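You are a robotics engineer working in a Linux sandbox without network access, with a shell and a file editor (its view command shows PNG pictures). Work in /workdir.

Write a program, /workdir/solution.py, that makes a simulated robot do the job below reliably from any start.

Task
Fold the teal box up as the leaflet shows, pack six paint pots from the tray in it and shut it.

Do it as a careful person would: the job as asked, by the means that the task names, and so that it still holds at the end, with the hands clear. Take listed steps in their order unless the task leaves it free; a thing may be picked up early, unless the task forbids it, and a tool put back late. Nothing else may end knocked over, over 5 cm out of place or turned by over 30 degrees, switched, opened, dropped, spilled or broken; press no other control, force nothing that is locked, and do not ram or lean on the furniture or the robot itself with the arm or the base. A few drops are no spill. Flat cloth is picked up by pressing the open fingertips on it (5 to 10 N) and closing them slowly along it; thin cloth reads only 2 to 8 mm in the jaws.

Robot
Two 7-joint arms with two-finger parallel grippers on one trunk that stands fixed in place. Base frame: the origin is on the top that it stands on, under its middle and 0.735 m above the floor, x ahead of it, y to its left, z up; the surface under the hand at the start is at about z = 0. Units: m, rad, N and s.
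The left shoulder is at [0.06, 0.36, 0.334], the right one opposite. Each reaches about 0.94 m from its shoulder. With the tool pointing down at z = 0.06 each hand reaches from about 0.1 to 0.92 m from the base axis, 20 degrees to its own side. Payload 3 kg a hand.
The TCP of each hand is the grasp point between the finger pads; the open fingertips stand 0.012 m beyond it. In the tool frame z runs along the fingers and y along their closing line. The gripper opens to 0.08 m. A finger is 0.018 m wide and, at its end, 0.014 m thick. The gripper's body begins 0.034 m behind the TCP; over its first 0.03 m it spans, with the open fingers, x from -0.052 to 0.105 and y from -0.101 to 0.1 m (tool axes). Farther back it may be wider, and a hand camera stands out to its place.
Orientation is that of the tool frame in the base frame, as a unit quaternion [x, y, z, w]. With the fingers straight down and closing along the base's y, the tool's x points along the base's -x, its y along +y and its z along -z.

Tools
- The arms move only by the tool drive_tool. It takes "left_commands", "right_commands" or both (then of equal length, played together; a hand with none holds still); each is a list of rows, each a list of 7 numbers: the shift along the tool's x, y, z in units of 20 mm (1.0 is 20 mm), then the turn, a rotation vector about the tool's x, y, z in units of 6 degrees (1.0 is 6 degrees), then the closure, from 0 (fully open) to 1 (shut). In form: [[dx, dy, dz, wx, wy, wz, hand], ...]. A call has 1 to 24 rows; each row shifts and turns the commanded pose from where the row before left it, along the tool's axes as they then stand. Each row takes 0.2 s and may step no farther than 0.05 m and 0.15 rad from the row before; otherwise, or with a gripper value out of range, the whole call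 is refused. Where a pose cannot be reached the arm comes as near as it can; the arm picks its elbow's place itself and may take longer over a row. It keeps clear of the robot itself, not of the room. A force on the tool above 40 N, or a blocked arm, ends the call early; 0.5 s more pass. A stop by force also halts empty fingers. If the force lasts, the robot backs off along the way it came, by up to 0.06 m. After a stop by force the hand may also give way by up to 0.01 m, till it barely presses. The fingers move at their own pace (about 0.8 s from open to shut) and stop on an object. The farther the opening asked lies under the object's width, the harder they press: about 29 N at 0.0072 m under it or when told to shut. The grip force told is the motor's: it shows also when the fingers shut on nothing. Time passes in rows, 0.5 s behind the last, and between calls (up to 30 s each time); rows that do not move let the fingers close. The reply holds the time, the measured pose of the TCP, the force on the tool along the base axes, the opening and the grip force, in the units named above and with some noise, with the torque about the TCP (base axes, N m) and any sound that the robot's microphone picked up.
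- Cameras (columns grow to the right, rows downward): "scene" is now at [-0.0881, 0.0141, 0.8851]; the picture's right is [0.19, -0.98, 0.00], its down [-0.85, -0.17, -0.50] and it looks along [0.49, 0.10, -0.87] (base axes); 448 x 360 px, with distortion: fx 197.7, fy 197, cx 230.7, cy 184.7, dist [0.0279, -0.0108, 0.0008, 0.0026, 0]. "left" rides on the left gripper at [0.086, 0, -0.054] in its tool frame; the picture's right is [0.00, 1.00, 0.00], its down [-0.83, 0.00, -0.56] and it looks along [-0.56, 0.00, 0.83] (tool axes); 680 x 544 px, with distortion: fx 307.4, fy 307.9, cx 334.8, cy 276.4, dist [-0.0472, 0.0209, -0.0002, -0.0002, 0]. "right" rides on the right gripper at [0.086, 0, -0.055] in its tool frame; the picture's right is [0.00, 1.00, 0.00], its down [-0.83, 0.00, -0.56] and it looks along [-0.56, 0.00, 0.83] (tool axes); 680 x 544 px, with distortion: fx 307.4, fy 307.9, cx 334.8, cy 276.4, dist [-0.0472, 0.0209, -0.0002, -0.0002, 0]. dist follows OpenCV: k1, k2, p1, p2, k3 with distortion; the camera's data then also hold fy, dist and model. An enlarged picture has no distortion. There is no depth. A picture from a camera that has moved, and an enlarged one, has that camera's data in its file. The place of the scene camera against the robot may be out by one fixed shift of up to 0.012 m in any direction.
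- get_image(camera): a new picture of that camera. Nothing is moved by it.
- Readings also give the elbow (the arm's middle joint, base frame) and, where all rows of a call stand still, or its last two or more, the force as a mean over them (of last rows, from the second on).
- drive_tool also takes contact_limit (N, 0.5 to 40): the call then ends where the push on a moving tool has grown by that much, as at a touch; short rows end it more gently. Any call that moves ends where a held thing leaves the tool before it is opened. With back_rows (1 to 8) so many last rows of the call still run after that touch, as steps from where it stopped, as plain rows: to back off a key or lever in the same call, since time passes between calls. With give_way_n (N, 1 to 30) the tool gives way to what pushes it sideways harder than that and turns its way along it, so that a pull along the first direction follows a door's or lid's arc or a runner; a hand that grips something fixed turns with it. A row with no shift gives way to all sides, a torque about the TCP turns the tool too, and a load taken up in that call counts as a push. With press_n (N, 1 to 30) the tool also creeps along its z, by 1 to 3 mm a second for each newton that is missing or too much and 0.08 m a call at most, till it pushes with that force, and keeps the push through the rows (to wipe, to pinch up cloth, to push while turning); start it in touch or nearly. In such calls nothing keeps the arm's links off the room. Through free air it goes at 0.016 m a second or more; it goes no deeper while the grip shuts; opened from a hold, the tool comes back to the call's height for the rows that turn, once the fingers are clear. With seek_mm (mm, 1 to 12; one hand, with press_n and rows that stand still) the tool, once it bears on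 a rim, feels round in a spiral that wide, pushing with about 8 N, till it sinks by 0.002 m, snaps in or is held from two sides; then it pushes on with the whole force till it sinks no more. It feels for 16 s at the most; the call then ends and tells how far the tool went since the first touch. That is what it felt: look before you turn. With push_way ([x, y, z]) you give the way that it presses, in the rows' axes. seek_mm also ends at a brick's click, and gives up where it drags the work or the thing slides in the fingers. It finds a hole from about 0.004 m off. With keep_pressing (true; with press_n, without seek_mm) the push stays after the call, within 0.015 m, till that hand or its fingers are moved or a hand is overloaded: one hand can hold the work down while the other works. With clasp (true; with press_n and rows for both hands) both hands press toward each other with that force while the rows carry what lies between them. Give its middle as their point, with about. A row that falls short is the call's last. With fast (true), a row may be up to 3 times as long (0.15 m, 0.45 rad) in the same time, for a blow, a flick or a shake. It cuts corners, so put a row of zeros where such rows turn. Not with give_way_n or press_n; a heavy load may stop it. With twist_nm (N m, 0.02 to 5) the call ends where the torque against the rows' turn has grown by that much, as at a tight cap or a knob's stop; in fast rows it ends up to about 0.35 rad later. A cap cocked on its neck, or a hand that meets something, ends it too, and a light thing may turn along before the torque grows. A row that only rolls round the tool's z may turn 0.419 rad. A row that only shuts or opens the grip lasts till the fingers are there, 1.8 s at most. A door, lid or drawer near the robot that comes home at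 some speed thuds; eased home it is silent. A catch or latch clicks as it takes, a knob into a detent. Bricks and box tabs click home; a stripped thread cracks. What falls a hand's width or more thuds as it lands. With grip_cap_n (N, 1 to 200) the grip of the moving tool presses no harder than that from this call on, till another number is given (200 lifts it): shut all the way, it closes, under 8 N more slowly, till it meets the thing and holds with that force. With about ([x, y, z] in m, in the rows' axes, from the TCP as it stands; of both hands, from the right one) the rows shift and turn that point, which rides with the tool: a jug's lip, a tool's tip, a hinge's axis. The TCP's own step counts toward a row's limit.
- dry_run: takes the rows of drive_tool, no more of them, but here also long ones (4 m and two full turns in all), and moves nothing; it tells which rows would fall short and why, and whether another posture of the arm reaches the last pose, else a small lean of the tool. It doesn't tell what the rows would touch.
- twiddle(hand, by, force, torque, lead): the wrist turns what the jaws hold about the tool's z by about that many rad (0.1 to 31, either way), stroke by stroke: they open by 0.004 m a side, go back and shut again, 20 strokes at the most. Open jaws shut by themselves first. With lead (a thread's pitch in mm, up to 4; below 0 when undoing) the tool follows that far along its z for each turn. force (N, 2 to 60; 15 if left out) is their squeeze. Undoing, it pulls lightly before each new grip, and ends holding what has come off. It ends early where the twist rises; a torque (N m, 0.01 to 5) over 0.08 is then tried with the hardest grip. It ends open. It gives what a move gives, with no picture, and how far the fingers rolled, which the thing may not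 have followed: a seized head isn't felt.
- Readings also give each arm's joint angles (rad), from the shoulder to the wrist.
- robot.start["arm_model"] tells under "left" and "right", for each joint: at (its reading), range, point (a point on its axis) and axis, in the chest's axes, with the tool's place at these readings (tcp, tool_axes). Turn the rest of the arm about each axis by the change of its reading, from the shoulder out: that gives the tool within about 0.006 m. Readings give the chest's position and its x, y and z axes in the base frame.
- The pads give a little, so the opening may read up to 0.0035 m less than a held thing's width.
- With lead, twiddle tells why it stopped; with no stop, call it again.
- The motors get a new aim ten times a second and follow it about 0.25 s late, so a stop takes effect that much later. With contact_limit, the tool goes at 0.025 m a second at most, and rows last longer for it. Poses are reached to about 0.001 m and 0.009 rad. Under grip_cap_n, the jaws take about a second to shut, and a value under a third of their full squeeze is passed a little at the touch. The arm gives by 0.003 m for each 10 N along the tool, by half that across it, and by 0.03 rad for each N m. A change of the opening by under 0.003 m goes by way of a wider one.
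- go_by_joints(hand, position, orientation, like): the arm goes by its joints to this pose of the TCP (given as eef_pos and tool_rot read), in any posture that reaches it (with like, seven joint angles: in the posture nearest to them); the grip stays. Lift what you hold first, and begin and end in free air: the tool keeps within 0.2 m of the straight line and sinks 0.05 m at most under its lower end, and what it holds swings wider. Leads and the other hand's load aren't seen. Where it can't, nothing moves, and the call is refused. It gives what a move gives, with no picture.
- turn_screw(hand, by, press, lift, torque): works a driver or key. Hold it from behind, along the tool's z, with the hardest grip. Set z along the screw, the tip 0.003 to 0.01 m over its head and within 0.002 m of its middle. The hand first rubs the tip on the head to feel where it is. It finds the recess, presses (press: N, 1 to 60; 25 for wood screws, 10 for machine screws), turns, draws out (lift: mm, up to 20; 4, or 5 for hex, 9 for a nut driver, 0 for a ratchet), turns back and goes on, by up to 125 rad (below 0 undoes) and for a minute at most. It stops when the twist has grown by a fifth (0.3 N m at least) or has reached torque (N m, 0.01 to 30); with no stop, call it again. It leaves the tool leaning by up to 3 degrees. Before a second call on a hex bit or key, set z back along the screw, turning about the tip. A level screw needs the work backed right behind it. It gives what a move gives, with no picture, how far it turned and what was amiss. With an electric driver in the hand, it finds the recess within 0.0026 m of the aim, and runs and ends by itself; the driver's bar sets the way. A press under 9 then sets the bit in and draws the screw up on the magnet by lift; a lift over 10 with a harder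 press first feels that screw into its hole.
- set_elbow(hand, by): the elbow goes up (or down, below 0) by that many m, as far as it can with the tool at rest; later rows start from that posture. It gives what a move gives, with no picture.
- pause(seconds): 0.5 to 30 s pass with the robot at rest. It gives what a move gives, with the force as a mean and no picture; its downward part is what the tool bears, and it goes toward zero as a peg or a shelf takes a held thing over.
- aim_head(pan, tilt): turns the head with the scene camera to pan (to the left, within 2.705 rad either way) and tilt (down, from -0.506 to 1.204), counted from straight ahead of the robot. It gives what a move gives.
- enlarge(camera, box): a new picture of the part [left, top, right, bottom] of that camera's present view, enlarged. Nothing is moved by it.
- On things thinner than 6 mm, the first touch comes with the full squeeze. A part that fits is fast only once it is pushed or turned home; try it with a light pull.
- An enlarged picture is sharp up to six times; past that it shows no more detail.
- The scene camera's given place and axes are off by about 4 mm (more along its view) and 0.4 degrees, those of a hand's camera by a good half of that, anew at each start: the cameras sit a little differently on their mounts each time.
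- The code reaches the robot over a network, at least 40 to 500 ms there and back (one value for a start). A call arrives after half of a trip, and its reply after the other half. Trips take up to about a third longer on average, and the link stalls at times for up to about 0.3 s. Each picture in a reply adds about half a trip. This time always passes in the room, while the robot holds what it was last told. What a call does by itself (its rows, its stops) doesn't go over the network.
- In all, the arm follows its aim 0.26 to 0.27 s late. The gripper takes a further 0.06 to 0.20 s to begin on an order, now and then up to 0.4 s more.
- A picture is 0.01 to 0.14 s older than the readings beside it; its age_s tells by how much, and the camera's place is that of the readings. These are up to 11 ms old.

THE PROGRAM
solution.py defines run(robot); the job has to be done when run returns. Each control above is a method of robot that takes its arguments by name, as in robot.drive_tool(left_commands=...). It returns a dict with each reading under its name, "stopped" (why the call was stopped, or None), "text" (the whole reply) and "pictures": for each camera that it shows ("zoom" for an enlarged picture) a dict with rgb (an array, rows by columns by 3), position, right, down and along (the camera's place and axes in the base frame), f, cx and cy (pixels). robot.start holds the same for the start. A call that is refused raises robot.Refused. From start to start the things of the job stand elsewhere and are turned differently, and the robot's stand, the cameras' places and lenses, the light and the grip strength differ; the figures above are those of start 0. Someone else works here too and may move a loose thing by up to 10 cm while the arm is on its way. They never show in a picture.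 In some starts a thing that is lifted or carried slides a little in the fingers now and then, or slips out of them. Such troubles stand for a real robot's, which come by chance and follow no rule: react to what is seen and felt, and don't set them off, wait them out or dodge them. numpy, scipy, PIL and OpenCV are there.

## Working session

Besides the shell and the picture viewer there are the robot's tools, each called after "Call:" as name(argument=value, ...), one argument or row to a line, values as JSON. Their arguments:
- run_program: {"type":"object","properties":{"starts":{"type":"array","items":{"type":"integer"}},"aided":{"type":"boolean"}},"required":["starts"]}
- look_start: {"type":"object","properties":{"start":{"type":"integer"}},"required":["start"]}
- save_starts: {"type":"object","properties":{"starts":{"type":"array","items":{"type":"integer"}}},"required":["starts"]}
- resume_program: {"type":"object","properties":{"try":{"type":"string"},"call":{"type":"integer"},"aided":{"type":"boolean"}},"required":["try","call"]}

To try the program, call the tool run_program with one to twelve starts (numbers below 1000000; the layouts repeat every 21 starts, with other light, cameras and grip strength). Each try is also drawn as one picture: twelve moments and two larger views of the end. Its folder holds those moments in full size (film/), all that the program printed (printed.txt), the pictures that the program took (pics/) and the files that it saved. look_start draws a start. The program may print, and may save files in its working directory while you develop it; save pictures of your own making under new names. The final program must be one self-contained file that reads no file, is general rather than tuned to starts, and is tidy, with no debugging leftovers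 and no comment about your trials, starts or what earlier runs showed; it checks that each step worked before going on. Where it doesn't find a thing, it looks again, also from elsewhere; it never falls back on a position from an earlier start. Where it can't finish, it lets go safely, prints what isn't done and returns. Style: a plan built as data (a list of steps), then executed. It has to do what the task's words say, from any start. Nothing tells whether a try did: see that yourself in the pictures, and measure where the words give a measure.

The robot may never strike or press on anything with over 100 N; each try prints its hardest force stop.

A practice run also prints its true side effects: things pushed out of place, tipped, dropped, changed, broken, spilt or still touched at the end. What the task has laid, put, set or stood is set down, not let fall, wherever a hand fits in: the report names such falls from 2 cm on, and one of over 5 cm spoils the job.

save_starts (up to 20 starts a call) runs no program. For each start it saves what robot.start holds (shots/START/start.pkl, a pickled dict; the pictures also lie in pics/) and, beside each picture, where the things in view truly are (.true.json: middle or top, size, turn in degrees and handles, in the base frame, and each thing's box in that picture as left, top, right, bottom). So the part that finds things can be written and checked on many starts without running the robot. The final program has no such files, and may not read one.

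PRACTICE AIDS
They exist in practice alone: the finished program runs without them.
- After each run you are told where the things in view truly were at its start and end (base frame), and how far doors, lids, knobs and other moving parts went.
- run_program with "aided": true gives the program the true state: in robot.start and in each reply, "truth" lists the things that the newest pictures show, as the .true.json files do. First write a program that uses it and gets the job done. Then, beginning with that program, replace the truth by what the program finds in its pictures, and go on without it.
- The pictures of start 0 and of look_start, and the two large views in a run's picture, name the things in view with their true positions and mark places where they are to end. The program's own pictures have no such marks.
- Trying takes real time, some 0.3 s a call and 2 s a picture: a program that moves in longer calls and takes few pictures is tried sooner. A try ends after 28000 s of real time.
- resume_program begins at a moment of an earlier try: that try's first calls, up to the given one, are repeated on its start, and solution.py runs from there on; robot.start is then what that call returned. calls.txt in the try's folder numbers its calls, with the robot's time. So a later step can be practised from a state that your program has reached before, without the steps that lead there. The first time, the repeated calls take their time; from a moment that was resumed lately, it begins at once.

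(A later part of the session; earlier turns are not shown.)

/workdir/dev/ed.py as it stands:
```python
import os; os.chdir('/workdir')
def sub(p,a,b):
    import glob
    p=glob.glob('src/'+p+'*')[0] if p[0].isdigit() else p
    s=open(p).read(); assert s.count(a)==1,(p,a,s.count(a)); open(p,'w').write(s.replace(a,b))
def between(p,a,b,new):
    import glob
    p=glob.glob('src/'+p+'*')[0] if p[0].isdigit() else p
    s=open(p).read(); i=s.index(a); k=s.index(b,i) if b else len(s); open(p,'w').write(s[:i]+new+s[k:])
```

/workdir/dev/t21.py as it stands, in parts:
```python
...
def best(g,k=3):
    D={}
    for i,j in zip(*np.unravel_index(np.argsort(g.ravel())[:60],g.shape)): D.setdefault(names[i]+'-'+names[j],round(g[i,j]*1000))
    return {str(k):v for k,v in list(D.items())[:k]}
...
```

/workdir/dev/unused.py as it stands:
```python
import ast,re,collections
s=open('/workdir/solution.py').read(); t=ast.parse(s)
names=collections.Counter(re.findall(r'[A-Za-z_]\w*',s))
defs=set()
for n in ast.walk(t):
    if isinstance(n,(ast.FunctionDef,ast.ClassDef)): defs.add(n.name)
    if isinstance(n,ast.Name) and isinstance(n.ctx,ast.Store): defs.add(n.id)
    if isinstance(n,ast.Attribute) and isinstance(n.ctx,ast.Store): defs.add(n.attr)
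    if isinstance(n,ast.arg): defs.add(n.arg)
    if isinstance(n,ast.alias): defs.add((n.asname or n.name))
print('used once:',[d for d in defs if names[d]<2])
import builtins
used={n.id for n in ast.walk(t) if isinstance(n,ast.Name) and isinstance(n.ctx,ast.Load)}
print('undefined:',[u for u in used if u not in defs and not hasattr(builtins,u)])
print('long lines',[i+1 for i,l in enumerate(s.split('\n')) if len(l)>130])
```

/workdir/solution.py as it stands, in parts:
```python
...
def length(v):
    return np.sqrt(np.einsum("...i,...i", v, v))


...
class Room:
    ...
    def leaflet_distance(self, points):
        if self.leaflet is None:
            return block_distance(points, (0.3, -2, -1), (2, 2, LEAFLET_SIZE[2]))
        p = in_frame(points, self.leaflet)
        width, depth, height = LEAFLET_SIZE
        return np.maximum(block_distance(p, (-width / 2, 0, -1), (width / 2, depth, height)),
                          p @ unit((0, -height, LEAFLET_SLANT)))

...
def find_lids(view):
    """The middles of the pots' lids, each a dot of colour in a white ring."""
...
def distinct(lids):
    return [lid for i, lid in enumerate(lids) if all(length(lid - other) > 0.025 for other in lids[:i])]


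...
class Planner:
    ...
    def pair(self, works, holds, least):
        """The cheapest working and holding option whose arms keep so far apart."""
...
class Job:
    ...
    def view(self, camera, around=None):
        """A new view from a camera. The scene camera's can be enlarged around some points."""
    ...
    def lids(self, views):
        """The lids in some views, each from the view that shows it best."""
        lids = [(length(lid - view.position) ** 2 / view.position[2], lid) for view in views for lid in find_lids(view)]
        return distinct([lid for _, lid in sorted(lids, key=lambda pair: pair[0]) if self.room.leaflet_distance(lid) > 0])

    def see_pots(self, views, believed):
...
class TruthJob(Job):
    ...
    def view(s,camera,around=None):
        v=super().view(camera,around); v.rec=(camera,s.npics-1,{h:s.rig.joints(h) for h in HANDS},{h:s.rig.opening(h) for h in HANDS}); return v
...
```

```bash
cd /workdir; grep -n "def \|^class " src/40_vision.py; sed -n '1,95p' src/40_vision.py; sed -n '/^def find_lids/,/^class Eyes/p' src/40_vision.py | head -120; cat dev/fallen.py
```

```text
11:class View:
14:    def __init__(self, camera, picture, mounts, balls):
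37:    def pale(self):
45:    def grain(self):
52:    def shows(self, points):
55:    def frame(self, points):
62:    def correct(self, mounts):
66:    def pixels(self, points):
70:    def rays(self, pixels):
74:def sample(image, pixels):
79:def gathered(layers, points, weights, places):
85:def best_place(layers, points, weights, middle, spread, rng):
94:def plate(middle, *halves):
105:def find_lids(view):
110:    def around(radius, count):
126:def pot_outlines(middle, axis, eye):
139:def find_fallen(views, spots, rng):
143:    def pots(poses):
147:    def seen(poses):
165:def distinct(lids):
169:def slabs():
192:def hangs_on(name, fold):
202:class Sighting:
205:    def __init__(self, box, views, reach=4):
214:    def cast(self, view, pixels):
227:    def match(self, view, reach):
247:    def equations(self, tolerance):
266:class Fit(namedtuple("Fit", "sighting doubt fold_doubts mounts knowledge")):
269:    def sure(self, folds=()):
273:class Eyes:
276:    def __init__(self, rng):
280:    def fit(self, box, views, changed, reaches=(14, 10, 7, 5, 3, 3)):
298:    def find_box(self, box, views, spread, changed=()):
300:        def better(old, new):
318:    def find_plate(self, name, view, middle, spread):
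324:    def learn(self, fit):


# ---------------------------------------------------------------- seeing

CAMERAS = ("scene", "left", "right")
FOLDS = list(PANELS)[1:]
MOUNT_DOUBT = np.array([(7, 7, 9, 7, 7, 7)] + [(2.3, 2.3, 3.5, 4, 4, 4)] * 2) / 1000       # shift and turn, m and rad
EDGE_DOUBT = 2.5                # pixels; generous, since neighbours on one edge err alike


class View:
    """A picture without its distortion, where its camera stood, and which pixels the robot does not hide."""

    def __init__(self, camera, picture, mounts, balls):
        self.camera, self.f, self.centre = CAMERAS.index(camera), picture["f"], np.array([picture["cx"], picture["cy"]])
        self.told = np.array(picture["position"]), np.column_stack([picture[axis] for axis in ("right", "down", "along")])
        self.correct(mounts)
        rgb = np.asarray(picture["rgb"], np.float32)
        clear = np.ones(rgb.shape[:2], np.float32)
        if picture.get("dist") is not None:
            lens, plain = (np.array([[self.f, 0, self.centre[0]], [0, fy, self.centre[1]], [0, 0, 1]]) for fy in (picture["fy"], self.f))
            rgb, clear = (cv2.undistort(image, lens, np.array(picture["dist"]), None, plain) for image in (rgb, clear))
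        self.rgb = rgb
        rays = self.rays(np.stack(np.meshgrid(*(np.arange(1.5, size, 4) for size in clear.shape[::-1])), -1))
        toward = balls[:, :3] - self.position
        along, tangent = rays @ toward.T, np.sqrt(np.maximum(length(toward) ** 2 - balls[:, 3] ** 2, 0))
        met_at = self.position[2] + rays[..., 2:] * (along - np.sqrt(np.maximum(along ** 2 - tangent ** 2, 0)))
        hidden = ((along > tangent) & (met_at > LID_HEIGHT)).any(-1)
        clear = (clear > 0.99) & (cv2.resize(hidden.astype(np.float32), clear.shape[::-1]) < 0.5)
        self.clear = ndimage.binary_erosion(clear, iterations=3).astype(np.float32)
        red, green, blue = cv2.split(cv2.GaussianBlur(rgb, (0, 0), 0.7))
        self.greener = green - red
        tint = self.greener / (green + red + 12) * (blue < 1.5 * green) * (blue > 0.55 * green)
        level = np.percentile(np.append(tint[tint > 0.16], np.full(500, 0.3)), 25)      # depends on the camera's colour cast
        self.teal = np.clip(10 * (tint - np.float32(level)) + 1.8, 0, 1)

    def pale(self):
        """Above zero where the picture is white or grey, below where it is wood or teal."""
        red, _, blue = cv2.split(cv2.GaussianBlur(self.rgb, (0, 0), 1))
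        warmth = (red - blue) / (red + blue + 12)
        table = self.pixels(np.array(list(itertools.product(np.linspace(0.1, 0.45, 20), np.linspace(-0.3, 0.45, 40), [0]))))[None]
        wood = np.median(sample(warmth, table)[sample(self.clear * (1 - self.teal), table) > 0.99])
        return (np.clip((wood - warmth) / 0.1, 0, 1) * (1 - self.teal) - 0.5) * self.clear

    def grain(self):
        """The direction across any edge or line at each pixel, as a vector at twice that angle, of length one at most."""
        image = np.log(cv2.GaussianBlur(self.rgb, (0, 0), 0.8) + 12)
        slopes = np.gradient(image, axis=1) + 1j * np.gradient(image, axis=0)
        doubled, strength = (ndimage.gaussian_filter(part.mean(2), 1) for part in (slopes ** 2, abs(slopes) ** 2))
        return np.dstack([doubled.real, doubled.imag]) * (self.clear / (strength + 0.03 ** 2))[..., None]

    def shows(self, points):
        return sample(self.clear, self.pixels(points)[None])[0] > 0.99

    def frame(self, points):
        """The part of the picture to enlarge for some points, as left, top, right and bottom."""
        pixels, size = self.pixels(points), np.array(self.clear.shape[::-1])
        half = size / 2 * np.clip(((np.ptp(pixels, axis=0) + 16) / size).max(), 0.17, 1)
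        middle = np.clip((pixels.min(0) + pixels.max(0)) / 2, half, size - half)
        return [int(edge) for edge in (*middle - half, *middle + half)]

    def correct(self, mounts):
        (position, axes), mount = self.told, mounts[self.camera]
        self.position, self.axes = position + axes @ mount[:3], axes @ Rotation.from_rotvec(mount[3:]).as_matrix()

    def pixels(self, points):
        local = (points - self.position) @ self.axes
        return self.centre + self.f * local[..., :2] / np.maximum(local[..., 2:], 1e-3)

    def rays(self, pixels):
        return unit((pixels - self.centre) / self.f @ self.axes[:, :2].T + self.axes[:, 2])


def sample(image, pixels):
    """The values of an image at a table of pixels; zero outside it."""
    return cv2.remap(image, pixels.astype(np.float32), None, cv2.INTER_LINEAR)


def gathered(layers, points, weights, places):
    """What a weighted pattern of points gathers from some (view, image) layers, at each of several places on the table."""
    cloud = points @ inverse(turn(UP, places[:, 2])) + (places * (1, 1, 0))[:, None]
    return sum(sample(image, view.pixels(cloud)) for view, image in layers) @ weights


def best_place(layers, points, weights, middle, spread, rng):
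    step = np.array([0.02, 0.02, 6])
    places = middle + spread * rng.uniform(-1, 1, (int(np.clip(4 * np.prod(spread / step), 500, 20000)), 3))
    for shrink in 0.6 ** np.arange(7):
        places = places[np.argsort(-gathered(layers, points, weights, places))[:60]]
        places = np.vstack([places, np.tile(places, (8, 1)) + rng.normal(0, 0.6 * shrink * step, (480, 3))])
    return places[0]


def plate(middle, *halves):
    """The pattern of a pale rectangle: points just inside its outline, which count for it, and just outside."""
def find_lids(view):
    """The middles of the pots' lids, each a dot of colour in a white ring."""
    grid = np.stack(np.meshgrid(*(np.arange(*TABLE_CORNERS[::2, i], MM) for i in (0, 1)), LID_HEIGHT), -1)[:, :, 0]
    white = np.log(sample(cv2.GaussianBlur(view.rgb, (0, 0), 0.6).min(2), view.pixels(grid)) + 8)

    def around(radius, count):
        shifts = np.rint(radius * heading(np.arange(count) * 360 / count)[:, :2]).astype(int)
        return np.sort([np.roll(white, shift, (0, 1)) for shift in shifts], axis=0)

    ring, dot = around(15.3, 16), np.concatenate([around(9, 12), around(4, 4)])
    likeness = (ring[3] - dot.max(0) - np.ptp(dot, axis=0) / 2) * sample(view.clear, view.pixels(grid))
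    rim = cv2.GaussianBlur(around(13.5, 32).mean(0) - around(10.5, 32).mean(0), (0, 0), 1)
    labels, count = ndimage.label(ndimage.binary_dilation(likeness > 0.25, iterations=4))
    return [np.average(grid[labels == i], axis=0, weights=np.exp(20 * rim[labels == i])) for i in range(1, count + 1)]


# Circles on a pot: how far along its axis, the radius, the end face that each lies on and whether it shows from the side.
POT_RIMS = [(-13.5, 17, -1, 1), (5.5, 19, 0, 1), (13.5, 19, 1, 1), (13.5, 12, 1, 0)]
POT_FLANK = np.array([(-11, 17), (-5, 17.2), (1, 17.5), (9.5, 19)])


def pot_outlines(middle, axis, eye):
    """The lines that pots in several poses show to an eye: points on them, their directions and which are in sight."""
    middle, axis, around = middle[:, None], axis[:, None], heading(np.arange(0, 360, 30))
    sight = unit(eye - middle)
    flank = np.cross(axis, sight)
    out = around[:, :1] * unit(flank) + around[:, 1:2] * np.cross(axis, unit(flank))
    for along, radius, end, side in POT_RIMS:
        facing = (end * np.sum(sight * axis, 2) > 0) | (side * np.sum(sight * out, 2) > 0.01)
        yield middle + (along * axis + radius * out) * MM, np.cross(axis, out), facing
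    for side in (-1, 1):
        yield middle + (POT_FLANK[:, :1] * axis + side * POT_FLANK[:, 1:] * unit(flank)) * MM, axis, length(flank)


def find_fallen(views, spots, rng):
    """The middle and axis of the pot on its side or its lid that is seen best over any of some spots, and how well."""
    grains = [view.grain() for view in views]

    def pots(poses):
        lying = poses[:, 4:] > 0
        return poses[:, :3] + np.where(lying, POT_RADIUS - 1, POT_HEIGHT / 2) * MM * UP, np.where(lying, heading(poses[:, 3]), -UP)

    def seen(poses):
        total, (middle, axis) = 0, pots(poses)
        for view, grain in zip(views, grains):
            for points, directions, shown in pot_outlines(middle, axis, view.position):
                pixels = view.pixels(points)
                along = unit(view.pixels(points + directions * MM) - pixels + 1e-9) @ (1, 1j)
                total -= np.mean(shown * (sample(grain, pixels) @ (1, -1j) * along ** 2).real, 1)
        return total / (sum(view.shows(middle) for view in views) + 2)

    poses = np.column_stack([spots, rng.uniform((0, -1), (360, 4), (len(spots), 2))])
    for shrink in 0.7 ** np.arange(6):
        scores = np.concatenate([seen(part) for part in np.array_split(poses, len(poses) // 2000 + 1)])
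        best = poses[np.argsort(-scores)[:200]]
        poses = np.vstack([best, best + (0, 0, 0, 180, 0), rng.normal(np.tile(best, (8, 1)), shrink * np.array([3 * MM, 3 * MM, 0, 20, 0]))])
    (middle,), (axis,) = pots(best[:1])
    return middle, axis, scores.max()


def distinct(lids):
    return [lid for i, lid in enumerate(lids) if all(length(lid - other) > 0.025 for other in lids[:i])]


def slabs():
    """Each panel as the planes around it, with which of them are teal, and as points on its edges, with their directions."""
    planes, teal, edges = [], [], []
    for index, (name, panel) in enumerate(PANELS.items()):
        starts, ends = panel.outline, np.roll(panel.outline, -1, 0)
        outward = np.cross(unit(ends - starts), UP)
        outward *= np.sign(np.sum(outward * (starts - starts.mean(0)), 1))[:, None]
        creases = [other for fold, other in PANELS.items() if other.parent and name in (fold, other.parent)]
        rows = [((0, 0, 1, CARD), True), ((0, 0, -1, 0), True)]
        for a, b, normal in zip(starts, ends, outward):
            rows.append(((*normal, normal @ a), any(abs((a - c.hinge) @ c.out) + abs((b - c.hinge) @ c.out) < 1 for c in creases)))
            count = int(length(b - a) / 9)
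            edges += [(index, *(a + (b - a) * (i + 0.5) / count)[:2], z, *unit(b - a)) for i in range(count) for z in (0, CARD)]
        rows += rows[:1] * (10 - len(rows))
        planes.append([plane for plane, _ in rows])
        teal.append([painted for _, painted in rows])
    edges = np.array(edges)
    return np.array(planes), np.array(teal), edges[:, 0].astype(int), edges[:, 1:4], edges[:, 4:]


SLAB_PLANES, SLAB_TEAL, EDGE_PANEL, EDGE_POINTS, EDGE_DIRECTIONS = slabs()


def hangs_on(name, fold):
    return name is not None and (name == fold or hangs_on(PANELS[name].parent, fold))


MOVED_BY = np.array([[hangs_on(name, fold) for fold in FOLDS] for name in PANELS])

# Points of the box at which teal should end in a view, their panels and pixels, the ways out of the teal and how far off it ends.
Edges = namedtuple("Edges", "points panels pixels normals misses")


class Sighting:
    """A state of the box, compared with the borders of the teal in some views."""

    def __init__(self, box, views, reach=4):
        self.box, self.views = box, views
        R, t = (np.array(column) for column in zip(*box.frames().values()))
        self.R, self.t = box.axes @ R, box.world(t)
        self.edges = [self.match(view, reach) for view in views]
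        self.panels = np.concatenate([edges.panels for edges in self.edges])
        self.met = np.exp(-(np.concatenate([edges.misses for edges in self.edges]) / 3) ** 2)
        self.score, self.agreement = np.sum(self.met - 0.35), self.met.sum() / (len(self.met) + 10)

    def cast(self, view, pixels):
        """Which panel each pixel should show, or -1, and whether it should be teal."""
        normals = SLAB_PLANES[..., :3] @ inverse(self.R)
        ahead = SLAB_PLANES[..., 3] * MM + apply(normals, self.t - view.position)
        slope = normals.astype(np.float32) @ view.rays(pixels).T.astype(np.float32) + np.float32(1e-9)
        depth = ahead[..., None].astype(np.float32) / slope
        entries = np.where(slope < 0, depth, 0)
        entry = entries.max(1)
        entry[entry >= np.where(slope < 0, np.inf, depth).min(1)] = np.inf
        panel, each = entry.argmin(0), np.arange(len(pixels))
        hit = np.isfinite(entry[panel, each])
exec(open('/workdir/dev/env.py').read())
def load(run):
    D=pickle.load(open(f'runs/{run}/fallen.pkl','rb')); P,_=world(0); F=sorted(glob.glob('runs/'+run+'/pics/*.png'),key=lambda f:int(os.path.basename(f).split('_')[0]))
    F=F[-len(D['views']):]; V=[]
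    for f,(c,i,q,g) in zip(F,D['views']):
        cc,p=pic(f); assert cc==c; V.append(View(c,p,D['mounts'],P.hiders(q,g,c)))
    P.room.tray,P.room.leaflet=D['tray'],D['leaflet']
    return D,P,Box(*D['place'],D['folds']),V
if __name__=='__main__':
  ims=[]
  for run in sys.argv[1:]:
    D,P,box,V=load(run); rng=np.random.default_rng(0)
    print([CAMERAS[v.camera][0] for v in V])
    lids=distinct([l for v in V for l in find_lids(v) if P.room.leaflet_distance(l)>0]); print('lids',np.round(box.local(np.array(lids))[:,:2]).tolist())
    print('true',[(np.round(box.local(np.array(t['centre']))).tolist(),t['tilt'],t['yaw']) for t in D['pots'] if t['tilt']>5])
    H=[v for v in V if v.camera]
    for k in range(POTS+1-len(lids)):
        s=rng.uniform((0.03,-0.33,0),(0.55,0.25,0),(60000,3)); s[:,2]=3.6*MM*((P.room.tray_distance(s)<0)|(abs(box.local(s)[:,:2])<INSIDE).all(1))
        P.room.pots=list(lids); rm=P.room.elbow_room(s,box); free=s[np.minimum(rm,P.room.tray_distance(s))>0.04][:1500]; s=s[rm>0.012]
        t=time.time(); c,a,sc=find_fallen(H,s,rng); print(box.local(c).round(1),a,bearing(a).round(),sc.round(2),'t',round(time.time()-t,1)); lids.append(c)
        t=time.time()
        for cost,o in list(P.choices(box,righting_paths(box.local(c),a@box.axes,box.local(free),rng)))[:2]: print('     ',o.hand,round(cost,2),[(box.world(w.p).round(2),round(bearing(w.R[:,1])),round(np.degrees(np.arcsin(w.R[2,0]))),int(w.gap)) for w in (o.path.legs[0][1],o.path.legs[2][0])],round(time.time()-t))
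        for v in sorted(H,key=lambda v:length(v.position-c)+(not v.shows(c[None])[0]))[:4]:
            u=v.pixels(c); M=np.array([[3,0,150-3*u[0]],[0,3,120-3*u[1]]]); im=cv2.warpAffine(v.rgb,M,(300,240),flags=cv2.INTER_CUBIC).clip(0,255)
            for pts,_,w in pot_outlines(c[None],a[None],v.position):
                for p in v.pixels(pts[np.broadcast_to(w>0,pts.shape[:2])]): cv2.circle(im,tuple(np.rint(M@[*p,1]).astype(int).tolist()),1,(255,0,0),-1)
            ims.append(im)
  montage(ims,12,130)
```

```bash
cd /workdir; python3 - <<'E'
exec(open('/workdir/dev/ed.py').read())
sub('80','''        """The lids in some views, each from the view that shows it best."""
        lids = [(length(lid - view.position) ** 2 / view.position[2], lid) for view in views for lid in find_lids(view)]
        return distinct([lid for _, lid in sorted(lids, key=lambda pair: pair[0]) if self.room.leaflet_distance(lid) > 0])
''','''        """The lids in some views, each from the view that shows it best. Among many views, one alone is not believed."""
        found = [(length(lid - view.position) ** 2 / view.position[2], lid) for view in views for lid in find_lids(view)]
        lids = [lid for _, lid in sorted(found, key=lambda pair: pair[0]) if self.room.leaflet_distance(lid) > 0]
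        least = 2 if len(views) > 12 else 1
        return distinct([lid for lid in lids if sum(length(lid - other) < 0.012 for other in lids) >= least])
''')
E
cat src/*.py > solution.py; python3 dev/unused.py; python3 -c "import ast;ast.parse(open('solution.py').read())"; wc solution.py; diff my/solution_094.py solution.py | grep -c '^[<>]'; cp solution.py my/solution_100.py
```

```text
used once: []
undefined: ['trouble', 'stop']
long lines [430, 456, 537, 580, 595, 614, 670, 734, 955, 971, 998, 1100, 1114, 1134, 1227, 1526]
  2132  13899 111679 solution.py
225
```

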